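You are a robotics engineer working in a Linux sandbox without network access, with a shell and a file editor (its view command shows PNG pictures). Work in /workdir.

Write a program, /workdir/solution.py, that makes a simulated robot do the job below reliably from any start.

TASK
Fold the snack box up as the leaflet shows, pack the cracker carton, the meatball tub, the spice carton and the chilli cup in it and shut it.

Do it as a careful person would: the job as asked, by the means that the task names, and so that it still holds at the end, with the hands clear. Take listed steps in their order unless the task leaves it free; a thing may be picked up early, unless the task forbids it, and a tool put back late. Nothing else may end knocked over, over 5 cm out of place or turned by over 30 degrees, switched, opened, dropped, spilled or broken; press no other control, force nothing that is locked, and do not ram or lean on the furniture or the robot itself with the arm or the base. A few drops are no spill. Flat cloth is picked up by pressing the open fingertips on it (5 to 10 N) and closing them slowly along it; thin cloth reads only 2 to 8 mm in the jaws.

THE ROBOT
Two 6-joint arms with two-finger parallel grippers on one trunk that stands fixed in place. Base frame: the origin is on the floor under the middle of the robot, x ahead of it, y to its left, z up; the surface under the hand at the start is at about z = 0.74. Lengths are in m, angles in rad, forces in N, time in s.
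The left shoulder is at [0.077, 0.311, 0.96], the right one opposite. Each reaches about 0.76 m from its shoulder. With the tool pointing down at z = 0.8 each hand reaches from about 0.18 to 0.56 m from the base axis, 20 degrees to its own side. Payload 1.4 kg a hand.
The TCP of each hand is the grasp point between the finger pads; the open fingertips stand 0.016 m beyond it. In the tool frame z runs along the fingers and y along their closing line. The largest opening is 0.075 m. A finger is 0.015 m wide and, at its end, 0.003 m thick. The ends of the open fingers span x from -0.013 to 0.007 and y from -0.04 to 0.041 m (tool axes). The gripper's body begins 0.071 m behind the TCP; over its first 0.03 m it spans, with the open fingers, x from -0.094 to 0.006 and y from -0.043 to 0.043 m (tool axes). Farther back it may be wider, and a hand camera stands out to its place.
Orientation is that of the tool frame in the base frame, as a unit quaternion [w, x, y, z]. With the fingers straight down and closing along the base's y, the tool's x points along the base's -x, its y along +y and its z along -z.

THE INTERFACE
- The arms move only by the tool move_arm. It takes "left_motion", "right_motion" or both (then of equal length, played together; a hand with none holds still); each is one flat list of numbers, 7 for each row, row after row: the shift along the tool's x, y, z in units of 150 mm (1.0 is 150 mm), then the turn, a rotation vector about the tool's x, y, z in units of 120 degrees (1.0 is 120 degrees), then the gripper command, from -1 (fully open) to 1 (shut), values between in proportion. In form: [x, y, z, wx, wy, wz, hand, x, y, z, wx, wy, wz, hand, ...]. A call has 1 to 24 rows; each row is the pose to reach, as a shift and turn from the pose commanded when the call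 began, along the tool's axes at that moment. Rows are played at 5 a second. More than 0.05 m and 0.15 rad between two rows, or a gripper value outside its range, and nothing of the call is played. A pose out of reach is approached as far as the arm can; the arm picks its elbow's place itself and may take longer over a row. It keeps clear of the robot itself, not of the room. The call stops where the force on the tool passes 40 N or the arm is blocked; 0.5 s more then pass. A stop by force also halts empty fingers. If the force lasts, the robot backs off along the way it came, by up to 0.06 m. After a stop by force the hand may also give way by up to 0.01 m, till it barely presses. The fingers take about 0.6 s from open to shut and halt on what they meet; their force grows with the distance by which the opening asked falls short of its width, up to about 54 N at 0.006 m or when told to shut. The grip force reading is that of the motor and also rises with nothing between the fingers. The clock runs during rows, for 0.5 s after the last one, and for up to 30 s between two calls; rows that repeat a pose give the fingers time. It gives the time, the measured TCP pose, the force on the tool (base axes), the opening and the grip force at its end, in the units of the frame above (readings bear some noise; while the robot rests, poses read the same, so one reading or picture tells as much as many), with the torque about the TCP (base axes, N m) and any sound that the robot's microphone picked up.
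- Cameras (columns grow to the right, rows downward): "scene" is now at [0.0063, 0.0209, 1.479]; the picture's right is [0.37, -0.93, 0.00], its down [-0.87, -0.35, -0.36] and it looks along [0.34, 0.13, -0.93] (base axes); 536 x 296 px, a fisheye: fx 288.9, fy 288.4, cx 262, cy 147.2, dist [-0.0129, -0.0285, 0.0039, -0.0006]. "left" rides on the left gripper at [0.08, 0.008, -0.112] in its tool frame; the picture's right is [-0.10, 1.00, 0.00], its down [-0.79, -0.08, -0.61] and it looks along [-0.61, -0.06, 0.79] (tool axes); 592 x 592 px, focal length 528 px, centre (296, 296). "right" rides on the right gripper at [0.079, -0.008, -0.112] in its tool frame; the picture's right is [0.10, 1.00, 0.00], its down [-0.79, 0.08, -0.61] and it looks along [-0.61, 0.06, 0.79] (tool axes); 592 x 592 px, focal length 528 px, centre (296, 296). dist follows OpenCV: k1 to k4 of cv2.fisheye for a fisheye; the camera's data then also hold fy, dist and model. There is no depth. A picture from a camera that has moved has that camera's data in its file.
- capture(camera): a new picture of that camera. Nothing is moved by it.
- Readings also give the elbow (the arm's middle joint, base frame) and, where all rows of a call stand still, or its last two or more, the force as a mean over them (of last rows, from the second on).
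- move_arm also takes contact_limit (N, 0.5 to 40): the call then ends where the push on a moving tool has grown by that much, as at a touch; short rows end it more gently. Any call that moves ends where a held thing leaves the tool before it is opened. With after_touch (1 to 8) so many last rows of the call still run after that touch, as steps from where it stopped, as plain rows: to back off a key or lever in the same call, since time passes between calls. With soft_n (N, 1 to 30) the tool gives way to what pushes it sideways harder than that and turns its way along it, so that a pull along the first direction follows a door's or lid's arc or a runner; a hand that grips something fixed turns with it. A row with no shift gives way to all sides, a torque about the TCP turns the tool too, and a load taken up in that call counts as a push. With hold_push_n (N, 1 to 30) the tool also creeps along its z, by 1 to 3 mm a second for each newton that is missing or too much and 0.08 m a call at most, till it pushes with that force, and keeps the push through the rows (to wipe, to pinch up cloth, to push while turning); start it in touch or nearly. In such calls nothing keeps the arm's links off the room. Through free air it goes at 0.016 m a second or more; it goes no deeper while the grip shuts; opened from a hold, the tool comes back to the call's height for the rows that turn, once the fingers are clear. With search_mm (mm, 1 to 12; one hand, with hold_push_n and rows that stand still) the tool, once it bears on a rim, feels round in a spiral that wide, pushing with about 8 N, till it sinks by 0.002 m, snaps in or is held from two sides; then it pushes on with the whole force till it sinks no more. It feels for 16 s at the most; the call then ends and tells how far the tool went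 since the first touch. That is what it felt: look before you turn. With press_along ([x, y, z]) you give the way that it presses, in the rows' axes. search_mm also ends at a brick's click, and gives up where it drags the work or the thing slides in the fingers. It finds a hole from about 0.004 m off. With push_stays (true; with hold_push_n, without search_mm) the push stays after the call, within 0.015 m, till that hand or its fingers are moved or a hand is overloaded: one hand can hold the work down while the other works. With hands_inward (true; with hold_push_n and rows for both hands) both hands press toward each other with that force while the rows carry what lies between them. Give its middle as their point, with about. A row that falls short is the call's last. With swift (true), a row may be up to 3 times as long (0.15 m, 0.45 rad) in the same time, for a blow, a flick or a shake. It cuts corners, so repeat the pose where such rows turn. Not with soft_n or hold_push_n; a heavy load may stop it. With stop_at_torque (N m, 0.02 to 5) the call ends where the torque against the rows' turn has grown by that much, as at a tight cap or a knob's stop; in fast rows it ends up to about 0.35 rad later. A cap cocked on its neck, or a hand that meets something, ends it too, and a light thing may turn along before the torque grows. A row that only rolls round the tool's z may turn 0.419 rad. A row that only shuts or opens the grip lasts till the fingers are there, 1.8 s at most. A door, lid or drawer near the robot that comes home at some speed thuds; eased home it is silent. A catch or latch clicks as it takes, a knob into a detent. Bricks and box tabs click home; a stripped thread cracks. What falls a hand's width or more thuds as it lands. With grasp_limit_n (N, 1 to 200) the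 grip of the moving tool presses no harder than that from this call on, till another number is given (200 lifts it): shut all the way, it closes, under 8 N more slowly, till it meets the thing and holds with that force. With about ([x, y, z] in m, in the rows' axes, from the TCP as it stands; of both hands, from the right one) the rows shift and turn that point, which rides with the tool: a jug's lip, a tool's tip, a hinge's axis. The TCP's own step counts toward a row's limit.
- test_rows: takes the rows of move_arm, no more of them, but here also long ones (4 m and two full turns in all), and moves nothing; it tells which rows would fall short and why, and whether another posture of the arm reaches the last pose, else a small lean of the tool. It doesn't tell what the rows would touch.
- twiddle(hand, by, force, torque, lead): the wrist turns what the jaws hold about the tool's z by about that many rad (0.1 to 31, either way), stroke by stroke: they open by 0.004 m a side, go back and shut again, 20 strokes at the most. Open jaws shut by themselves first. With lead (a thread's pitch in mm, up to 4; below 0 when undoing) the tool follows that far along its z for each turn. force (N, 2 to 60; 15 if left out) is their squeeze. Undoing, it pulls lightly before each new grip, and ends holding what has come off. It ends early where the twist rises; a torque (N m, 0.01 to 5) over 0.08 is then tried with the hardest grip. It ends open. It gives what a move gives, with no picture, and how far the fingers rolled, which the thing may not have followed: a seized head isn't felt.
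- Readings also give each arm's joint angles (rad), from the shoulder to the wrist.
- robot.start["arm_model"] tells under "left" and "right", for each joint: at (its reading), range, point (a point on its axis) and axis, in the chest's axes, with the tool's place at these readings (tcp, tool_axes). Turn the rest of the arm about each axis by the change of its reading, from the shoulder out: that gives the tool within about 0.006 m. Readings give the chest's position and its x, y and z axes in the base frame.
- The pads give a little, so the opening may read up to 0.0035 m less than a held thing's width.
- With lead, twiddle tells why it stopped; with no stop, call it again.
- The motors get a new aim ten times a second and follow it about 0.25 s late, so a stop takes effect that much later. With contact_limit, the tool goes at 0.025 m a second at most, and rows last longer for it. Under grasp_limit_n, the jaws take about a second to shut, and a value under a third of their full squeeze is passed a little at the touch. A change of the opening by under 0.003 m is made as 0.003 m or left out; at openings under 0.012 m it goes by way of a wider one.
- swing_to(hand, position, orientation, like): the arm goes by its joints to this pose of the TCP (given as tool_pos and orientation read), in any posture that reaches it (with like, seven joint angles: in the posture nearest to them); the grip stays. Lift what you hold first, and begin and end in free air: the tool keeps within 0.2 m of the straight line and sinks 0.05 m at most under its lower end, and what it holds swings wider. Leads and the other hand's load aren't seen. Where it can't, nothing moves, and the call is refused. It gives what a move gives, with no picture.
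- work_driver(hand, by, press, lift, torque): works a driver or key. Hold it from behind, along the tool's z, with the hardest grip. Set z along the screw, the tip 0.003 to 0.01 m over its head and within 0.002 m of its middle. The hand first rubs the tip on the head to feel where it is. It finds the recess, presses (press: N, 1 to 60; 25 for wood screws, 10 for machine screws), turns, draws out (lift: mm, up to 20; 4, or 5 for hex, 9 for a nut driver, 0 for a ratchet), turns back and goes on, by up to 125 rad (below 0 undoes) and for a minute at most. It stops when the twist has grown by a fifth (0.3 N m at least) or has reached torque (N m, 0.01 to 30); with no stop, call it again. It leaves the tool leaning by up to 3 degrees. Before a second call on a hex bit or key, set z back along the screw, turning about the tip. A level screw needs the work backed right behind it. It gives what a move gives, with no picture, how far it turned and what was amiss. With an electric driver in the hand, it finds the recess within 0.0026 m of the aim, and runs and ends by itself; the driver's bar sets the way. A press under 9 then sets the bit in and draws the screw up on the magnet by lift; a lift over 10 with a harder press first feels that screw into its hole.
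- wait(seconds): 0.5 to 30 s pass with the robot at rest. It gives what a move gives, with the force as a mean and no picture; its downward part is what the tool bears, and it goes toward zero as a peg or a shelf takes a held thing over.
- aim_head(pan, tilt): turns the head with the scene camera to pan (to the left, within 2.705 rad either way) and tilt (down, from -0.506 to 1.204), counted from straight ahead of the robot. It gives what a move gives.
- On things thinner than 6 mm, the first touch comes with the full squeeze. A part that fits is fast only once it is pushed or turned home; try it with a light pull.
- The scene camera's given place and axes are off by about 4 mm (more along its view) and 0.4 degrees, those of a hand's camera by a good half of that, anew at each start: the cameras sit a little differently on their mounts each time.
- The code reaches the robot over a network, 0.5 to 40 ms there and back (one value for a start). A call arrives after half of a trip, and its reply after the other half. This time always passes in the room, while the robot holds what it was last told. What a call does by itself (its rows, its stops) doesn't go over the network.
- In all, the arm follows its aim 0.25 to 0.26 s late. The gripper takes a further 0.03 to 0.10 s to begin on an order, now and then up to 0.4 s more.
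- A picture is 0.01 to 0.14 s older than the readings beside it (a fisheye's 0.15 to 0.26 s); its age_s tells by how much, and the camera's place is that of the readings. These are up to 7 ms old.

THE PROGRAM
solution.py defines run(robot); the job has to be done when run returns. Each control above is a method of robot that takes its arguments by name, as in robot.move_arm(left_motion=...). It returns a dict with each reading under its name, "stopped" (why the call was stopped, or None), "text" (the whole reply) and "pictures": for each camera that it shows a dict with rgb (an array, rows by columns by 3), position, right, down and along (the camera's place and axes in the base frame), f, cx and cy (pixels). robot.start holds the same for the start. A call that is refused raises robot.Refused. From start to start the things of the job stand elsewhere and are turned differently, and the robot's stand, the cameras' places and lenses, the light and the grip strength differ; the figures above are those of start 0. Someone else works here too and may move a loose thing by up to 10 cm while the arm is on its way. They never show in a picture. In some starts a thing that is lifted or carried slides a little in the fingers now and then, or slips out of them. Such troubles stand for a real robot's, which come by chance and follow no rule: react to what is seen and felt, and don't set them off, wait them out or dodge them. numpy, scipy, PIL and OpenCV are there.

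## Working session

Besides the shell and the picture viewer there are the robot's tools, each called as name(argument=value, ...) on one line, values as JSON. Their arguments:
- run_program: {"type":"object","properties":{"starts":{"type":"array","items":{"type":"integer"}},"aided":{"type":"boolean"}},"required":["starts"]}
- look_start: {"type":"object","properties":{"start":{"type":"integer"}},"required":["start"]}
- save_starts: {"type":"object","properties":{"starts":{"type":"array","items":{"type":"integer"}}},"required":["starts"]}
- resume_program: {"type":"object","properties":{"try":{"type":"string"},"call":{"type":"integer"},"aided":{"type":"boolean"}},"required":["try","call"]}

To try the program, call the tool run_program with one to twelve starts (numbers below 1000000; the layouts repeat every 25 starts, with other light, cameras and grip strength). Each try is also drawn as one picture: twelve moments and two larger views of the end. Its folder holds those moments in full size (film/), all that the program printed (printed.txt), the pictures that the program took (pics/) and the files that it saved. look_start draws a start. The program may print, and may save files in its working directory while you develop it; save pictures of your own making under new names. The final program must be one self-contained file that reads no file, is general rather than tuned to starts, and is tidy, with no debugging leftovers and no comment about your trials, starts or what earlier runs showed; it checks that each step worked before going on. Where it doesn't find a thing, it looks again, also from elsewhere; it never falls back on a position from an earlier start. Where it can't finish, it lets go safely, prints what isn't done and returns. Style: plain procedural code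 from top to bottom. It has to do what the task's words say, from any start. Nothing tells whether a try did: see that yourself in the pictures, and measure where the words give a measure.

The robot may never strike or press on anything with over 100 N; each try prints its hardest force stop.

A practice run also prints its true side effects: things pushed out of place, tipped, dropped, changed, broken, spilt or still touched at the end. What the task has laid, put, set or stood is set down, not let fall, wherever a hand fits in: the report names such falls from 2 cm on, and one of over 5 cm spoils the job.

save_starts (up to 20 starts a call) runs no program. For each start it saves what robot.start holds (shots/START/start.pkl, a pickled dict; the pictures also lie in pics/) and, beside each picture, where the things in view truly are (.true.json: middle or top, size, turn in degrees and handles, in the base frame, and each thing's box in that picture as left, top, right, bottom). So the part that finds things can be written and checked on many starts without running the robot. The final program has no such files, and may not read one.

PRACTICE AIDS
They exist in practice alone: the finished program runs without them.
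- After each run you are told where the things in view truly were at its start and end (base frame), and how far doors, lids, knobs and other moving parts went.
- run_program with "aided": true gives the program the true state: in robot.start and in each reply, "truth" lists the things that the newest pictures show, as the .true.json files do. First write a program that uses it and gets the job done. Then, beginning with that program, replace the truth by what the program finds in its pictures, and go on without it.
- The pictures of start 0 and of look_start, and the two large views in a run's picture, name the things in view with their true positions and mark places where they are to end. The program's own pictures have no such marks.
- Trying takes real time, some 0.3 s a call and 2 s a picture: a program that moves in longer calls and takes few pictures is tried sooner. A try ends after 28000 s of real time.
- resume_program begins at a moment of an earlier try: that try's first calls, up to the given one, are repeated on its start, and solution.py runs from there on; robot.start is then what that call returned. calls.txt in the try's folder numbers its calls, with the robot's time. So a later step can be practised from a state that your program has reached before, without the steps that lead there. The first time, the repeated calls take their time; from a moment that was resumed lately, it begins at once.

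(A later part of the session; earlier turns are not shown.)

run_program(starts=[27,28,31,32,34,48])

```text
start 27: the program ran to its end; ended at 1970 s after 922 calls; force stops 0; side effects: none; picture: runs/107_start27/film.png
truly, at the start (base frame, m): snack box middle [0.458, -0.087, 0.741], turned -168.0 degrees; cracker carton middle [0.523, 0.216, 0.761], turned -153.0 degrees; snack box inside top [0.458, -0.088, 0.743], turned -168.0 degrees; meatball tub middle [0.483, 0.426, 0.762], turned -153.0 degrees; spice carton middle [0.542, 0.31, 0.76], turned -153.0 degrees; chilli cup middle [0.445, 0.334, 0.761], turned -153.0 degrees; snack box right front ear middle [0.322, -0.006, 0.741], turned to -0.0 degrees (shut 90.0, open 0.0); snack box right side middle [0.344, -0.111, 0.741], turned to 0.0 degrees (shut 90.0, open 0.0); snack box front wall middle [0.436, 0.017, 0.741], turned to -0.0 degrees (shut 90.0, open 0.0); snack box wall top middle [0.43, 0.044, 0.741], turned to -0.0 degrees (shut 90.0, open 0.0); snack box inner wall middle [0.424, 0.071, 0.741], turned to 0.0 degrees (shut 90.0, open 0.0); snack box right back ear middle [0.367, -0.214, 0.741], turned to 0.0 degrees (shut 90.0, open 0.0); snack box back wall middle [0.48, -0.191, 0.741], turned to -0.0 degrees (shut 90.0, open 0.0); goods board middle [0.497, 0.321, 0.746], turned -153.0 degrees; snack box left front ear middle [0.549, 0.043, 0.741], turned to -0.0 degrees (shut 90.0, open 0.0); snack box left side middle [0.572, -0.062, 0.741], turned to 0.0 degrees (shut 90.0, open 0.0)
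truly, at the end (base frame, m): snack box middle [0.382, -0.16, 0.741], turned -176.0 degrees; cracker carton middle [0.347, -0.195, 0.755], turned 94.0 degrees; snack box inside top [0.382, -0.161, 0.743], turned -176.0 degrees; meatball tub middle [0.425, -0.196, 0.756], turned -178.0 degrees; spice carton middle [0.422, -0.131, 0.754], turned -164.0 degrees; chilli cup middle [0.345, -0.134, 0.755], turned -156.0 degrees; goods board middle [0.497, 0.321, 0.746], turned -153.0 degrees; snack box right back ear middle [0.324, -0.242, 0.766], turned to 89.5 degrees (shut 90.0, open 0.0)
truly, parts that move: snack box right front ear turns from 90 (shut) to 0 (open) degrees: -0 at the start, -13.7 to 114.4 on the way, 89.6 at the end; snack box right side turns from 90 (shut) to 0 (open) degrees: 0 at the start, 0 to 143.5 on the way, 89.7 at the end; snack box front wall turns from 90 (shut) to 0 (open) degrees: -0 at the start, -0.2 to 91.3 on the way, 89.4 at the end; snack box wall top turns from 90 (shut) to 0 (open) degrees: -0 at the start, -0.1 to 97.4 on the way, 88.5 at the end; snack box inner wall turns from 90 (shut) to 0 (open) degrees: 0 at the start, 0 to 109.2 on the way, 90.7 at the end; snack box right back ear turns from 90 (shut) to 0 (open) degrees: 0 at the start, -13.8 to 172 on the way, 89.5 at the end; snack box back wall turns from 90 (shut) to 0 (open) degrees: -0 at the start, -2.4 to 90.6 on the way, 87.6 at the end; snack box left front ear turns from 90 (shut) to 0 (open) degrees: -0 at the start, -12.1 to 115.7 on the way, 89.6 at the end
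Trying again: the box is not where it was
The box is folded, packed and shut.

start 28: the program ran to its end; ended at 2103 s after 997 calls; force stops 0; side effects: snack box lid is still touched; picture: runs/107_start28/film.png
truly, at the start (base frame, m): snack box middle [0.348, -0.163, 0.741], turned -177.0 degrees; cracker carton middle [0.586, 0.137, 0.761], turned -99.0 degrees; snack box inside top [0.349, -0.165, 0.743], turned -177.0 degrees; meatball tub middle [0.393, 0.229, 0.762], turned -99.0 degrees; spice carton middle [0.521, 0.208, 0.76], turned -99.0 degrees; chilli cup middle [0.445, 0.144, 0.761], turned -99.0 degrees; goods board middle [0.486, 0.178, 0.746], turned -99.0 degrees; snack box right side middle [0.232, -0.169, 0.741], turned to 0.0 degrees (shut 90.0, open 0.0); snack box inner wall middle [0.341, -0.002, 0.741], turned to -0.0 degrees (shut 90.0, open 0.0); snack box front wall middle [0.343, -0.057, 0.741], turned to -0.0 degrees (shut 90.0, open 0.0); snack box right front ear middle [0.227, -0.062, 0.741], turned to -0.0 degrees (shut 90.0, open 0.0); snack box wall top middle [0.342, -0.029, 0.741], turned to -0.0 degrees (shut 90.0, open 0.0); snack box back wall middle [0.354, -0.269, 0.741], turned to -0.0 degrees (shut 90.0, open 0.0); snack box right back ear middle [0.238, -0.274, 0.741], turned to 0.0 degrees (shut 90.0, open 0.0); snack box left side middle [0.464, -0.158, 0.741], turned to 0.0 degrees (shut 90.0, open 0.0); snack box left front ear middle [0.459, -0.05, 0.741], turned to -0.0 degrees (shut 90.0, open 0.0)
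truly, at the end (base frame, m): snack box middle [0.315, -0.059, 0.741], turned -171.0 degrees; cracker carton middle [0.28, -0.098, 0.755], turned -171.0 degrees; snack box inside top [0.315, -0.06, 0.743], turned -171.0 degrees; meatball tub middle [0.363, -0.084, 0.756], turned -159.0 degrees; spice carton middle [0.355, -0.025, 0.754], turned -170.0 degrees; chilli cup middle [0.27, -0.036, 0.755], turned -140.0 degrees; snack box left lid wing middle [0.415, -0.132, 0.858], turned to 88.2 degrees (shut 90.0, open 0.0); snack box lid flap middle [0.328, -0.142, 0.942], turned to 58.2 degrees (shut 90.0, open 0.0); snack box lid middle [0.332, -0.165, 0.857], turned to 41.8 degrees (shut 90.0, open 0.0); snack box left back ear middle [0.391, -0.124, 0.766], turned to 92.6 degrees (shut 90.0, open 0.0); snack box left side middle [0.405, -0.044, 0.766], turned to 89.4 degrees (shut 90.0, open 0.0); snack box back wall middle [0.33, -0.154, 0.761], turned to 51.8 degrees (shut 90.0, open 0.0); snack box right lid wing middle [0.243, -0.16, 0.858], turned to 89.3 degrees (shut 90.0, open 0.0); snack box wall top middle [0.302, 0.019, 0.791], turned to 83.1 degrees (shut 90.0, open 0.0); snack box leaflet middle [0.655, -0.183, 0.873], turned -95.0 degrees; snack box right back ear middle [0.264, -0.145, 0.766], turned to 92.2 degrees (shut 90.0, open 0.0)
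truly, parts that move: snack box right side turns from 90 (shut) to 0 (open) degrees: 0 at the start, 0 to 143.9 on the way, 88.9 at the end; snack box inner wall turns from 90 (shut) to 0 (open) degrees: -0 at the start, -0.2 to 109 on the way, 96 at the end; snack box front wall turns from 90 (shut) to 0 (open) degrees: -0 at the start, -2 to 91.1 on the way, 89.4 at the end; snack box right front ear turns from 90 (shut) to 0 (open) degrees: -0 at the start, -14.5 to 107.3 on the way, 89.6 at the end; snack box wall top turns from 90 (shut) to 0 (open) degrees: -0 at the start, -0.4 to 97.1 on the way, 83.1 at the end; snack box back wall turns from 90 (shut) to 0 (open) degrees: -0 at the start, -2 to 91.3 on the way, 51.8 at the end; snack box right back ear turns from 90 (shut) to 0 (open) degrees: 0 at the start, -3.1 to 172 on the way, 92.2 at the end; snack box left side turns from 90 (shut) to 0 (open) degrees: 0 at the start, -0.1 to 142.3 on the way, 89.4 at the end
Trying again: the box is not where it was
Trying again: the box is not where it was
Stopped because no free way for the right hand - not done: shutting it

start 31: the program ran to its end; ended at 2516 s after 1108 calls; force stops 0; side effects: none; picture: runs/107_start31/film.png
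truly, at the start (base frame, m): snack box middle [0.338, -0.075, 0.741], turned -160.0 degrees; cracker carton middle [0.463, 0.372, 0.761], turned 5.0 degrees; snack box inside top [0.338, -0.077, 0.743], turned -160.0 degrees; meatball tub middle [0.42, 0.163, 0.762], turned 5.0 degrees; spice carton middle [0.409, 0.292, 0.76], turned 5.0 degrees; chilli cup middle [0.489, 0.234, 0.761], turned 5.0 degrees; snack box front wall middle [0.301, 0.024, 0.741], turned to -0.0 degrees (shut 90.0, open 0.0); snack box wall top middle [0.291, 0.05, 0.741], turned to -0.0 degrees (shut 90.0, open 0.0); snack box right front ear middle [0.191, -0.015, 0.741], turned to -0.0 degrees (shut 90.0, open 0.0); snack box inner wall middle [0.281, 0.076, 0.741], turned to 0.0 degrees (shut 90.0, open 0.0); snack box right side middle [0.229, -0.116, 0.741], turned to 0.0 degrees (shut 90.0, open 0.0); snack box left front ear middle [0.409, 0.066, 0.741], turned to -0.0 degrees (shut 90.0, open 0.0); snack box left side middle [0.447, -0.035, 0.741], turned to 0.0 degrees (shut 90.0, open 0.0); snack box back wall middle [0.375, -0.175, 0.741], turned to -0.0 degrees (shut 90.0, open 0.0); snack box right back ear middle [0.266, -0.215, 0.741], turned to 0.0 degrees (shut 90.0, open 0.0); snack box left back ear middle [0.483, -0.134, 0.741], turned to 0.0 degrees (shut 90.0, open 0.0)
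truly, at the end (base frame, m): snack box middle [0.298, -0.01, 0.741], turned 153.0 degrees; cracker carton middle [0.247, -0.027, 0.755], turned -117.0 degrees; snack box inside top [0.297, -0.012, 0.743], turned 153.0 degrees; meatball tub middle [0.315, -0.069, 0.756], turned -72.0 degrees; spice carton middle [0.345, -0.01, 0.754], turned -116.0 degrees; chilli cup middle [0.27, 0.045, 0.755], turned -98.0 degrees; goods board middle [0.447, 0.265, 0.746], turned 5.0 degrees
truly, parts that move: snack box front wall turns from 90 (shut) to 0 (open) degrees: -0 at the start, -0.6 to 90.8 on the way, 89.4 at the end; snack box wall top turns from 90 (shut) to 0 (open) degrees: -0 at the start, -0.1 to 97.6 on the way, 87 at the end; snack box right front ear turns from 90 (shut) to 0 (open) degrees: -0 at the start, -10.3 to 107.7 on the way, 89.6 at the end; snack box inner wall turns from 90 (shut) to 0 (open) degrees: 0 at the start, 0 to 106 on the way, 92.2 at the end; snack box right side turns from 90 (shut) to 0 (open) degrees: 0 at the start, 0 to 141.9 on the way, 90.7 at the end; snack box left front ear turns from 90 (shut) to 0 (open) degrees: -0 at the start, -12.7 to 115.9 on the way, 89.6 at the end; snack box left side turns from 90 (shut) to 0 (open) degrees: 0 at the start, -0.1 to 143.1 on the way, 91.3 at the end; snack box back wall turns from 90 (shut) to 0 (open) degrees: -0 at the start, -2.4 to 91.1 on the way, 46.1 at the end
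Trying again: the box is not where it was
Trying again: the box is not where it was
Trying again: the box is not where it was
Trying again: the box is not where it was
Trying again: the box is not where it was
Trying again: the box is not where it was
Trying again: the box is not where it was
Trying again: the box is not where it was
Trying again: the box is not where it was
Stopped because the box could not be moved to where it can be worked on - not done: shutting it

start 32: the program ran to its end; ended at 2022 s after 973 calls; force stops 0; side effects: none; picture: runs/107_start32/film.png
truly, at the start (base frame, m): snack box middle [0.42, -0.213, 0.741], turned -171.0 degrees; cracker carton middle [0.43, 0.198, 0.761], turned 98.0 degrees; snack box inside top [0.421, -0.215, 0.743], turned -171.0 degrees; meatball tub middle [0.642, 0.168, 0.762], turned 98.0 degrees; spice carton middle [0.513, 0.149, 0.76], turned 98.0 degrees; chilli cup middle [0.567, 0.233, 0.761], turned 98.0 degrees; snack box right front ear middle [0.29, -0.124, 0.741], turned to -0.0 degrees (shut 90.0, open 0.0); snack box right side middle [0.305, -0.231, 0.741], turned to 0.0 degrees (shut 90.0, open 0.0); snack box front wall middle [0.404, -0.108, 0.741], turned to -0.0 degrees (shut 90.0, open 0.0); snack box wall top middle [0.4, -0.081, 0.741], turned to -0.0 degrees (shut 90.0, open 0.0); goods board middle [0.538, 0.188, 0.746], turned 98.0 degrees; snack box inner wall middle [0.396, -0.053, 0.741], turned to -0.0 degrees (shut 90.0, open 0.0); snack box right back ear middle [0.322, -0.335, 0.741], turned to 0.0 degrees (shut 90.0, open 0.0); snack box back wall middle [0.436, -0.318, 0.741], turned to -0.0 degrees (shut 90.0, open 0.0); snack box left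 front ear middle [0.519, -0.09, 0.741], turned to -0.0 degrees (shut 90.0, open 0.0); snack box left side middle [0.535, -0.196, 0.741], turned to 0.0 degrees (shut 90.0, open 0.0)
truly, at the end (base frame, m): snack box middle [0.378, -0.151, 0.741], turned -177.0 degrees; cracker carton middle [0.34, -0.18, 0.755], turned 93.0 degrees; snack box inside top [0.378, -0.153, 0.743], turned -177.0 degrees; meatball tub middle [0.414, -0.18, 0.756], turned 34.0 degrees; spice carton middle [0.414, -0.119, 0.754], turned 3.0 degrees; chilli cup middle [0.337, -0.109, 0.755], turned 34.0 degrees; snack box right back ear middle [0.318, -0.233, 0.766], turned to 89.6 degrees (shut 90.0, open 0.0)
truly, parts that move: snack box right front ear turns from 90 (shut) to 0 (open) degrees: -0 at the start, -15 to 106.4 on the way, 89.6 at the end; snack box right side turns from 90 (shut) to 0 (open) degrees: 0 at the start, 0 to 144.1 on the way, 89.7 at the end; snack box front wall turns from 90 (shut) to 0 (open) degrees: -0 at the start, -0.8 to 90.6 on the way, 89.5 at the end; snack box wall top turns from 90 (shut) to 0 (open) degrees: -0 at the start, -0 to 97.2 on the way, 83 at the end; snack box inner wall turns from 90 (shut) to 0 (open) degrees: -0 at the start, -0 to 108.1 on the way, 96.1 at the end; snack box right back ear turns from 90 (shut) to 0 (open) degrees: 0 at the start, -15.1 to 172 on the way, 89.6 at the end; snack box back wall turns from 90 (shut) to 0 (open) degrees: -0 at the start, -2.4 to 90.8 on the way, 87.6 at the end; snack box left front ear turns from 90 (shut) to 0 (open) degrees: -0 at the start, -11.1 to 115.8 on the way, 89.6 at the end
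Trying again: the box is not where it was
Trying again: the box is not where it was
The box is folded, packed and shut.

start 34: the program ran to its end; ended at 1236 s after 600 calls; force stops 1, the hardest at 40 N; side effects: none; picture: runs/107_start34/film.png
truly, at the start (base frame, m): snack box middle [0.341, -0.143, 0.741], turned -165.0 degrees; cracker carton middle [0.436, 0.145, 0.761], turned 178.0 degrees; snack box inside top [0.341, -0.145, 0.743], turned -165.0 degrees; meatball tub middle [0.502, 0.348, 0.762], turned 178.0 degrees; spice carton middle [0.498, 0.218, 0.76], turned 178.0 degrees; chilli cup middle [0.425, 0.285, 0.761], turned 178.0 degrees; snack box front wall middle [0.313, -0.04, 0.741], turned to -0.0 degrees (shut 90.0, open 0.0); snack box wall top middle [0.306, -0.014, 0.741], turned to -0.0 degrees (shut 90.0, open 0.0); snack box inner wall middle [0.299, 0.013, 0.741], turned to 0.0 degrees (shut 90.0, open 0.0); snack box right front ear middle [0.201, -0.069, 0.741], turned to -0.0 degrees (shut 90.0, open 0.0); snack box right side middle [0.229, -0.173, 0.741], turned to 0.0 degrees (shut 90.0, open 0.0); snack box left front ear middle [0.425, -0.009, 0.741], turned to -0.0 degrees (shut 90.0, open 0.0); snack box left side middle [0.453, -0.113, 0.741], turned to 0.0 degrees (shut 90.0, open 0.0); snack box back wall middle [0.368, -0.246, 0.741], turned to -0.0 degrees (shut 90.0, open 0.0); snack box right back ear middle [0.256, -0.275, 0.741], turned to 0.0 degrees (shut 90.0, open 0.0); snack box left back ear middle [0.48, -0.215, 0.741], turned to 0.0 degrees (shut 90.0, open 0.0)
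truly, at the end (base frame, m): snack box middle [0.366, -0.212, 0.742], turned 176.0 degrees; cracker carton middle [0.436, 0.145, 0.761], turned 178.0 degrees; snack box inside top [0.365, -0.214, 0.743], turned 176.0 degrees; meatball tub middle [0.502, 0.348, 0.762], turned 178.0 degrees; spice carton middle [0.498, 0.218, 0.76], turned 178.0 degrees; chilli cup middle [0.425, 0.285, 0.761], turned 178.0 degrees; snack box lid flap middle [0.343, -0.515, 0.742], turned to 0.1 degrees (shut 90.0, open 0.0); snack box right lid wing middle [0.244, -0.414, 0.742], turned to 0.1 degrees (shut 90.0, open 0.0); snack box lid middle [0.35, -0.419, 0.741], turned to 0.0 degrees (shut 90.0, open 0.0); snack box right back ear middle [0.265, -0.311, 0.766], turned to -1.7 degrees (shut 90.0, open 0.0); snack box left lid wing middle [0.456, -0.43, 0.742], turned to 0.4 degrees (shut 90.0, open 0.0); snack box back wall middle [0.358, -0.318, 0.741], turned to -0.0 degrees (shut 90.0, open 0.0); goods board middle [0.464, 0.249, 0.746], turned 178.0 degrees
truly, parts that move: snack box front wall turns from 90 (shut) to 0 (open) degrees: -0 at the start, -0.8 to 90.9 on the way, 89.5 at the end; snack box wall top turns from 90 (shut) to 0 (open) degrees: -0 at the start, -0.1 to 97.3 on the way, 81 at the end; snack box inner wall turns from 90 (shut) to 0 (open) degrees: 0 at the start, 0 to 109.1 on the way, 98 at the end; snack box right front ear turns from 90 (shut) to 0 (open) degrees: -0 at the start, -13.4 to 114.7 on the way, 89.6 at the end; snack box right side turns from 90 (shut) to 0 (open) degrees: 0 at the start, 0 to 143.3 on the way, 88.9 at the end; snack box left front ear turns from 90 (shut) to 0 (open) degrees: -0 at the start, -14.2 to 115.8 on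 the way, 89.6 at the end; snack box left side turns from 90 (shut) to 0 (open) degrees: 0 at the start, -0.1 to 143.8 on the way, 91.6 at the end; snack box back wall turns from 90 (shut) to 0 (open) degrees: -0 at the start, -1.9 to 0.8 on the way, -0 at the end
Trying again: the right arm stopped: stopped in row 3 (right hand): the force on the tool passed its limit at 40 N (the readings are from after the stop); the commanded pose is now the measured one
Stopped because the far back ear does not stay folded - not done: folding it up, packing the goods, shutting it

start 48: the program ran to its end; ended at 1665 s after 759 calls; force stops 0; side effects: none; picture: runs/107_start48/film.png
truly, at the start (base frame, m): snack box middle [0.412, -0.288, 0.741], turned 179.0 degrees; cracker carton middle [0.489, 0.187, 0.761], turned 2.0 degrees; snack box inside top [0.412, -0.289, 0.743], turned 179.0 degrees; meatball tub middle [0.436, -0.02, 0.762], turned 2.0 degrees; spice carton middle [0.432, 0.11, 0.76], turned 2.0 degrees; chilli cup middle [0.509, 0.048, 0.761], turned 2.0 degrees; snack box right front ear middle [0.299, -0.177, 0.741], turned to -0.0 degrees (shut 90.0, open 0.0); snack box right side middle [0.296, -0.285, 0.741], turned to 0.0 degrees (shut 90.0, open 0.0); snack box front wall middle [0.415, -0.182, 0.741], turned to -0.0 degrees (shut 90.0, open 0.0); snack box wall top middle [0.415, -0.154, 0.741], turned to -0.0 degrees (shut 90.0, open 0.0); snack box inner wall middle [0.416, -0.126, 0.741], turned to 0.0 degrees (shut 90.0, open 0.0); snack box right back ear middle [0.293, -0.391, 0.741], turned to 0.0 degrees (shut 90.0, open 0.0); snack box left front ear middle [0.531, -0.183, 0.741], turned to -0.0 degrees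 (shut 90.0, open 0.0); snack box back wall middle [0.409, -0.394, 0.741], turned to -0.0 degrees (shut 90.0, open 0.0); snack box left side middle [0.528, -0.291, 0.741], turned to 0.0 degrees (shut 90.0, open 0.0); goods board middle [0.468, 0.081, 0.746], turned 2.0 degrees
truly, at the end (base frame, m): snack box middle [0.382, -0.335, 0.741], turned 120.0 degrees; cracker carton middle [0.489, 0.187, 0.761], turned 2.0 degrees; snack box inside top [0.38, -0.336, 0.743], turned 120.0 degrees; meatball tub middle [0.436, -0.02, 0.762], turned 2.0 degrees; spice carton middle [0.432, 0.11, 0.76], turned 2.0 degrees; chilli cup middle [0.509, 0.048, 0.761], turned 2.0 degrees; snack box lid flap middle [0.218, -0.428, 0.928], turned to 0.1 degrees (shut 90.0, open 0.0); snack box left lid wing middle [0.31, -0.488, 0.848], turned to 58.1 degrees (shut 90.0, open 0.0); snack box lid middle [0.25, -0.41, 0.839], turned to 35.3 degrees (shut 90.0, open 0.0); snack box right lid wing middle [0.197, -0.319, 0.842], turned to 1.3 degrees (shut 90.0, open 0.0); snack box left back ear middle [0.346, -0.428, 0.765], turned to 91.3 degrees (shut 90.0, open 0.0); snack box back wall middle [0.293, -0.386, 0.755], turned to 32.5 degrees (shut 90.0, open 0.0); snack box left side middle [0.427, -0.414, 0.766], turned to 91.6 degrees (shut 90.0, open 0.0)
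truly, parts that move: snack box right front ear turns from 90 (shut) to 0 (open) degrees: -0 at the start, -12.5 to 115.4 on the way, 89.6 at the end; snack box right side turns from 90 (shut) to 0 (open) degrees: 0 at the start, 0 to 142.8 on the way, 89 at the end; snack box front wall turns from 90 (shut) to 0 (open) degrees: -0 at the start, -0.4 to 91.5 on the way, 89.4 at the end; snack box wall top turns from 90 (shut) to 0 (open) degrees: -0 at the start, -0.1 to 97.4 on the way, 86.7 at the end; snack box inner wall turns from 90 (shut) to 0 (open) degrees: 0 at the start, 0 to 108.4 on the way, 92.4 at the end; snack box right back ear turns from 90 (shut) to 0 (open) degrees: 0 at the start, -12.7 to 172 on the way, 91.1 at the end; snack box left front ear turns from 90 (shut) to 0 (open) degrees: -0 at the start, -11.8 to 116.1 on the way, 89.6 at the end; snack box back wall turns from 90 (shut) to 0 (open) degrees: -0 at the start, -1.9 to 71.3 on the way, 32.5 at the end
Trying again: the box is not where it was
Trying again: the box is not where it was
Trying again: the box is not where it was
Trying again: the box is not where it was
Trying again: the box is not where it was
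Trying again: the box is not where it was
Trying again: the jaws did not close on the far side
Stopped because the box could not be moved to where it can be worked on - not done: folding it up, packing the goods, shutting it
```

```bash
cd /workdir && cat src/j_shut.py && cat src/e_look.py && ls runs/107_start28 && tail -30 runs/107_start28/calls.txt | cut -c1-200
```

```text
# ------------------------------------------------------------------ shutting

def behind_wall(angle, by, width, out, force=(0, 0, 0)):
    """The aim that has the right hand's lower finger on the back wall's outside, so far out from its foot."""
    tip = on_panel("back wall", (-10, -BASE_Y - out, -2), {"back wall": angle})
    return at(tip, rot(X, by) @ tilted(-15, 0), width, -1, force)


def lower_lid():
    """One finger pushes the back wall upright, then the other brings the lid down till its wings are inside."""
    now = S["angles"]["back wall"]
    arrive("right", moved(behind_wall(now, 57, 8, 43), (0, -45, 8)))
    hold_wall_top(10, 50, 16)
    move("right", [moved(behind_wall(now, 57, 8, 43), -15 * Y)], step=10)
    shove("right", [behind_wall(angle, 57 + min(9, (angle - now) / 4), 8, 43, (0, 0.5, -0.125))
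                    for angle in np.linspace(now, 90, 9)[1:]], 10, close=2)
    push = min(8, np.linalg.norm(S["aim"]["right"]["force"]))
    for by, width in ((60, 20), (55, 35), (48, 50), (42, 60), (36, 62)):
        play(braced("right", [behind_wall(90, by, width, 38, (0, push, -3))]))
    move("right", [at((-12, -85, 35), rot(X, 38) @ tilted(-15, 0), 64, -1, 1.5 * Y)])
    here = to_box(read_tip("left"))
    move("left", [at(spot, tilted(-10, 50)) for spot in (here, here + (0, 6, 6), (-12, 115, 70), (-12, 110, 100))], step=12)


def shut_lid():
    """The left finger bends the flap in behind the front wall and guides it down while the right hand presses the lid."""
    behind = at((-12, -85, 35), rot(X, 38) @ tilted(-15, 0), 64, -1)

    def on_lid(z, by, forward, down):
        return at((-12, -84 + 68 * np.cos(np.radians(by)), z), rot(X, by) @ tilted(-15, 0), 68, 1, (0, forward, -down))

    if S["angles"]["back wall"] < 65:
        lower_lid()
    else:
        arrive("right", moved(behind, (0, -25, 25)))
        arrive("left", at((-12, 120, 110), tilted(-10, 50)))
        move("right", [behind], step=8)
    S["angles"].update({"back wall": 86, "lid": 72})
    for y, z, by in ((92, 94, 50), (84, 86, 50), (74, 81, 48), (64, 79, 43), (56, 78, 38), (54, 70, 33)):
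        work({"left": [at((-12, y, z), tilted(-10, by))], "right": [behind]}, firm=4.5, close=3)
    push, steep = min(4, read_push("left") @ rot(Z, S["box"][2]) @ -Y), tilted(-10, 33)
    for low, z, by, down in ((62, 68, 34, 2), (56, 62, 30, 5), (52, 58, 28, 7), (50, 55, 26, 9)):
        play({"left": [at((-12, 57, low), steep, force=-push * Y)], "right": [on_lid(z, by, push, down)]})
    if to_box(read_tip("right", 1))[2] > 66:
        move("right", [on_lid(72, 34, 0, 0), behind], step=8)
        move("left", [at((-12, y, z), steep) for y, z in ((57, 70), (85, 85), (120, 100))], step=10)
        raise Trouble("the flap does not go in")
    inside = to_box(read_tip("left"))[1]
    for share, z in ((0.5, 52), (0, 58), (0, 68)):
        play({"left": [at((-12, 76 + share * (inside - 76), z), steep, force=-share * push * Y)], "right": [on_lid(53, 26, share * push, 9)]})
    move("left", [at((0, 95, 100), steep)], step=12)
    move("left", [at((0, 58, 105), tilted(-10, 30))])
    move("left", [at((0, 58, z), tilted(-10, 30), force=-down * Z) for z, down in ((70, 0), (60, 4), (52, 10))], step=6, rest=1)
    S["angles"].update(SHUT)
    easy = dict(S["aim"]["right"], force=0 * Z)
    move("right", [easy, moved(easy, (0, -12, 10)), moved(easy, (0, -40, 60))], step=12)
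    let_go("left")


def lid_covers_goods():
    """Whether the head sees nothing but card where the box's opening is."""
    view = snap("scene")
    return sample(np.float32(card_mask(view)), project(view, from_box(np.moveaxis(np.mgrid[-75:76:5, -65:66:5, 53:54], 0, -1)[:, :, 0]))).mean() > 0.72


# ------------------------------------------------------------------ looking

USUAL_ERRORS = vec(*[0] * 7, 0.0005, 0.002, 0.009, 0.009, 0, *[0] * 12)
ERROR_SPREAD = vec(*[0.02] * 3, *[0.05] * 3, 1e-6, 0.002, 0.003, 0.012, 0.015, 0.01, *[12] * 3, *[0.012] * 3, *[2.5] * 3, *[0.004] * 3)
PARKED = {"left": aim([250, 500, 980], lean(225, 15, -90), OPEN), "right": aim([200, -600, 980], lean(115, 15, -90), OPEN)}


def park():
    for hand in HANDS:
        if np.linalg.norm(S["aim"][hand]["tip"] - PARKED[hand]["tip"]) > 5:
            swing(hand, PARKED[hand])


def outlooks(hand, targets, count, far, steep=0.64):
    """Aims in free air from which the hand's camera sees one of the targets steeply from above."""
    chance, room, goals = np.random.default_rng(S.setdefault("looks", 0)), room_around(hand, OPEN), []
    offset, turn = S["mount"][hand]
    S["looks"] += 1
    for _ in range(4000):
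        axes = lean(*chance.uniform([0, 0, 0], [360, 50, 360]))
        sight = axes @ turn @ unit(vec(0, -0.2, 1))
        goal = aim(chance.choice(targets) - chance.uniform(*far) * sight + axes @ (FINGER_END * Z - offset), axes, OPEN)
        if sight[2] < -steep and spare(hand, goal) > 0.2 and room(joints_for(hand, goal)) > 35:
            goals.append(goal)
            if len(goals) == count:
                break
    return goals


def telling_views(hand, goals, knobs, count, haste):
    """Those of the aims whose pictures together tell most about the knobs, in a short round."""
    news, q, known, chosen = [], joints_for(hand, S["aim"][hand]), np.eye(len(knobs)), []
    for goal in goals:
        view = {"camera": hand, "lens": S["lens"][hand], "q": joints_for(hand, goal), "nudge": np.zeros(6)}
        view["clear"] = clear_of_arms(view, (int(2 * view["lens"]["cy"]), int(2 * view["lens"]["cx"])))
        slopes = slopes_of(misfit_of(view, *card_edges(view)[:4]), knobs + own_knobs(view, LEEWAY))[1] / 3
        shared, own = slopes[:-6], slopes[-6:]
        news.append((shared @ shared.T - shared @ own.T @ np.linalg.solve(own @ own.T + np.eye(6), own @ shared.T), view["q"], goal))
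    for _ in range(min(count, len(news))):
        gains = [np.linalg.slogdet(known + told)[1] - haste * np.linalg.norm(place - q) for told, place, _ in news]
        chosen.append(news.pop(np.argmax(gains)))
        known = known + chosen[-1][0]
    while chosen:
        _, q, goal = chosen.pop(np.argmin([np.linalg.norm(place - q) for _, place, _ in chosen]))
        yield goal


def snap_from(hand, goal):
    """A view from this aim, or None where the arm doesn't get there."""
    if read_width(hand) < OPEN - 3:
        set_jaws(hand, OPEN)
    try:
        swing(hand, goal, rest=3)
    except Trouble:
        return None
    return snap(hand)


def support(views, among=None, afresh=True):
    """How many of these rim points the views show where they are expected, and how many they should show."""
    for view in views * afresh:
        match_card(view, 3)
    rims, found = (np.concatenate(part) for part in zip(*[view["support"] for view in views]))
    found = found if among is None else found[among[rims]]
    return int(found.sum()), len(found)


def register(view):
    """Find by how much the camera of this view is off, the box's place being known. Tells whether that worked."""
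    seeming, (place, axes) = search_box(view, S["box"][2] + np.arange(-8, 9, 2), 60)[0], camera_pose(view)
    turn = rot(Z, S["box"][2] - seeming[2])
    moved = turn @ (place - [*seeming[:2], 0]) + [*S["box"][:2], 0]
    view["nudge"][:] = *((moved - place) @ axes), *unspin(axes.T @ turn @ axes)
    adjust([view], [], (20, 14, 8, 5, 3), leeway=(15, 0.05))
    found, expected = support([view])
    return found > max(40, 0.7 * expected)


def calibrate(hand, count):
    """Learn where the hand truly is, and how its joints drag, from views of the flat blank."""
    errors, views, drags = S["errors"][hand], [], []
    knobs = [(errors, i, USUAL_ERRORS[i], ERROR_SPREAD[i]) for i in range(24)]
    for _ in range(3):
        for goal in telling_views(hand, outlooks(hand, card_points(), 70, (200, 330)), knobs, count - len(views), 0):
            view = snap_from(hand, goal)
            if view and register(view):
                views.append(view)
                drags.append((joints_at(hand, *S["sent"][hand]) - view["q"]) * S["sense"][hand])
                adjust(views, knobs, (4,))
        if len(views) >= 0.8 * count:
            adjust(views, knobs, (3, 2))
            S["lag"][hand] = np.clip(np.median(drags, axis=0), 0, 3 * USUAL_LAG)
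            return views
    raise Trouble("the " + hand + " hand's camera does not show the blank well enough")


def agreement(views):
    found, expected = support(views)
    return found - 0.5 * expected


def place_knobs():
    return [(S["box"], i, S["box"][i], spread) for i, spread in enumerate((15, 15, 8))]


def doubt(name, doubtful):
    if is_locked(name):
        return 0.3
    return 40 if name in doubtful else 1 if abs(S["angles"][name]) < 3 else 4


def angle_knobs(doubtful):
    return [(S["angles"], name, S["angles"][name], doubt(name, doubtful)) for name in CREASES]


def steady(doubtful):
    """The panels that can be trusted to stand as they are thought to."""
    loose = [*doubtful, "back wall"] if S["angles"]["back wall"] > 5 else doubtful
    return [name for name in PANELS if not any(name in family(other) for other in loose) or is_locked(name)]


def place_box(view, folds, others=()):
    """Find the box in the scene picture; it is folded in one of these ways or, less likely, in one of the others."""
    was, covering, results = S["box"], [], []
    for S["angles"] in others:
        covering.append((search_box(view, was[2] + np.arange(-42, 43, 6), 200)[1], S["angles"]))
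    for angles in [*folds, *[angles for _, angles in sorted(covering, key=lambda pair: -pair[0])[:4]]]:
        S["box"], S["angles"] = was, dict(angles)
        S["box"] = search_box(view, was[2] + np.arange(-45, 46, 3), 200)[0]
        view["nudge"][:] = 0
        adjust([view], place_knobs(), (16, 8, 4), steady(["back wall"] * bool(others)))
        if others:
            adjust([view], [(S["angles"], name, S["angles"][name], 8) for name in SHUT], (20, 12, 6), family("back wall"))
        results.append((agreement([view]) + 5 * (len(results) < len(folds)), S["box"], S["angles"]))
    _, S["box"], S["angles"] = max(results, key=lambda result: result[0])


def remember(view):
    """Keep in mind which of the box's edges the scene picture shows."""
    match_card(view, 3)
    rims, found = view["support"]
    S["seen"] = view["nudge"], np.isin(np.arange(len(RIM)), rims[found])


def find_box(folds, others=()):
    park()
    view = snap("scene")
    place_box(view, folds, others)
    remember(view)
    return view


def choose(views, guesses, spread):
    """Take that of the guessed angles with which the box's edges agree best with the views."""
    usual, worth = dict(S["angles"]), []
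    for guess in guesses:
        S["angles"].update(guess)
        worth.append(agreement(views) - 2 * (sum(guess[name] - usual[name] for name in guess) / spread)**2)
    S["angles"].update(guesses[np.argmax(worth)])


def scan(views, name, spread):
    """Try the angles round the supposed one; with the back wall's, also the slopes of the lid."""
    now, reach = S["angles"][name], min(4 * spread, 24 if name in ("back wall", "lid") else 200)
    angles = np.unique(np.clip(now + np.arange(-reach, reach + 1, {"back wall": 8, "lid": 2}.get(name, 4)), -90 if name == "flap" else -10, 165))
    if name == "back wall":
        choose(views, [{name: angle, "lid": S["angles"]["lid"] + now - angle + by} for angle in angles for by in range(-21, 22, 3)], spread)
    else:
        choose(views, [{name: angle} for angle in angles], spread)


def fit_box(views, doubtful):
    """Fit the box's place and angles to the views. Tells whether they bear the result out."""
    adjust(views, place_knobs(), (20, 12, 6), steady(doubtful))
    for name in CREASES:
        found, expected = support(views, rims_of(family(name) if name in ("front wall", "lid") else [name]))
        if name in ROLLED:
            if name == "front wall" and not S["seated"] and (set(ROLLED) & set(doubtful) or found < 0.6 * (expected - 4)):
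                loose = [(wall, 0) for wall in range(0, 64, 4)] + [(wall, curl) for wall in (45, 52) for curl in range(6, 124, 6)]
                choose(views, [ROLLED] + [{"front wall": wall, **curled(curl)} for wall, curl in loose], 150)
        elif name in doubtful:
            scan(views, name, 40)
        elif found < 0.7 * (expected - 4) and not is_locked(name):
            scan(views, name, 6)
    adjust(views, place_knobs() + angle_knobs(doubtful), (8, 6, 4, 3))
    seen = [support(views)] + [support(views, rims_of(family(name)) & RIM_CUT, False) for name in set(doubtful) - set(steady(doubtful))]
    return all(found > max(8, 0.6 * expected) for found, expected in seen[:1 if is_shut() else None])


def measure(views, doubtful, hands):
    """Add views from these hands, one after the other, till they tell how the box stands."""
    targets = [from_box(on_panel(name, [*np.mean(PANELS[name][3], axis=0), 1])) for name in ["base", *doubtful]]
    for hand in hands:
        swaying = [{"lid": S["angles"]["lid"] + by} for by in (-15, 15) if "lid" not in steady(doubtful)]
        S["things"]["lid"] = np.vstack([card_points(changes) for changes in [{}, *swaying]])
        goals = outlooks(hand, targets, 24, (230, 380))
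        more = [snap_from(hand, goal) for goal in telling_views(hand, goals, place_knobs() + angle_knobs(doubtful), 2, 0.7)]
        views += [view for view in more if view]
        park()
        del S["things"]["lid"]
        if any(more) and fit_box(views, doubtful):
            return
    raise Trouble("the pictures do not show how the box stands")


def lid_folds():
    """The box as it is thought to be, but with back wall and lid in all the ways in which they may stand."""
    return [{**S["angles"], "back wall": wall, "lid": lid} for wall in (0, 25, 48, 70, 87) for lid in (0, 20, 40, 57, 72, 94)
            if lid < 60 or wall > 60]


def look(doubtful=(), before=None):
    """Measure where the box stands and how it is folded; before holds the angles that it had before the last step."""
    folds = [S["angles"]] + [before] * bool(doubtful)
    if is_rolled() and "inner wall" in doubtful:
        folds.append({**S["angles"], "front wall": 50, **curled(100)})
    view = find_box(folds, lid_folds() * ("lid" not in steady(doubtful)))
    if S["calibrated"]:
        measure([view], doubtful, ("right", "left", "right", "left"))
        remember(view)
calls.txt
film
film.png
pics
printed.txt
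solution.py
968 2037.6 s move_arm
969 2038.3 s move_arm
970 2039.1 s move_arm
971 2039.8 s move_arm
972 2040.5 s move_arm
973 2041.2 s move_arm
974 2042.5 s move_arm
975 2043.4 s move_arm
976 2046.2 s move_arm
977 2048.5 s move_arm
978 2050.1 s move_arm
979 2051.4 s move_arm
980 2056.2 s move_arm
981 2059.4 s move_arm
982 2059.4 s capture
983 2064.4 s move_arm
984 2069.2 s move_arm
985 2069.2 s capture
986 2074.7 s move_arm
987 2076.6 s move_arm
988 2076.6 s capture
989 2080.8 s move_arm
990 2088.7 s move_arm
991 2093.7 s move_arm
992 2093.7 s capture
993 2095.0 s move_arm
994 2096.3 s move_arm
995 2097.5 s move_arm
996 2101.6 s move_arm
997 2102.9 s move_arm
```

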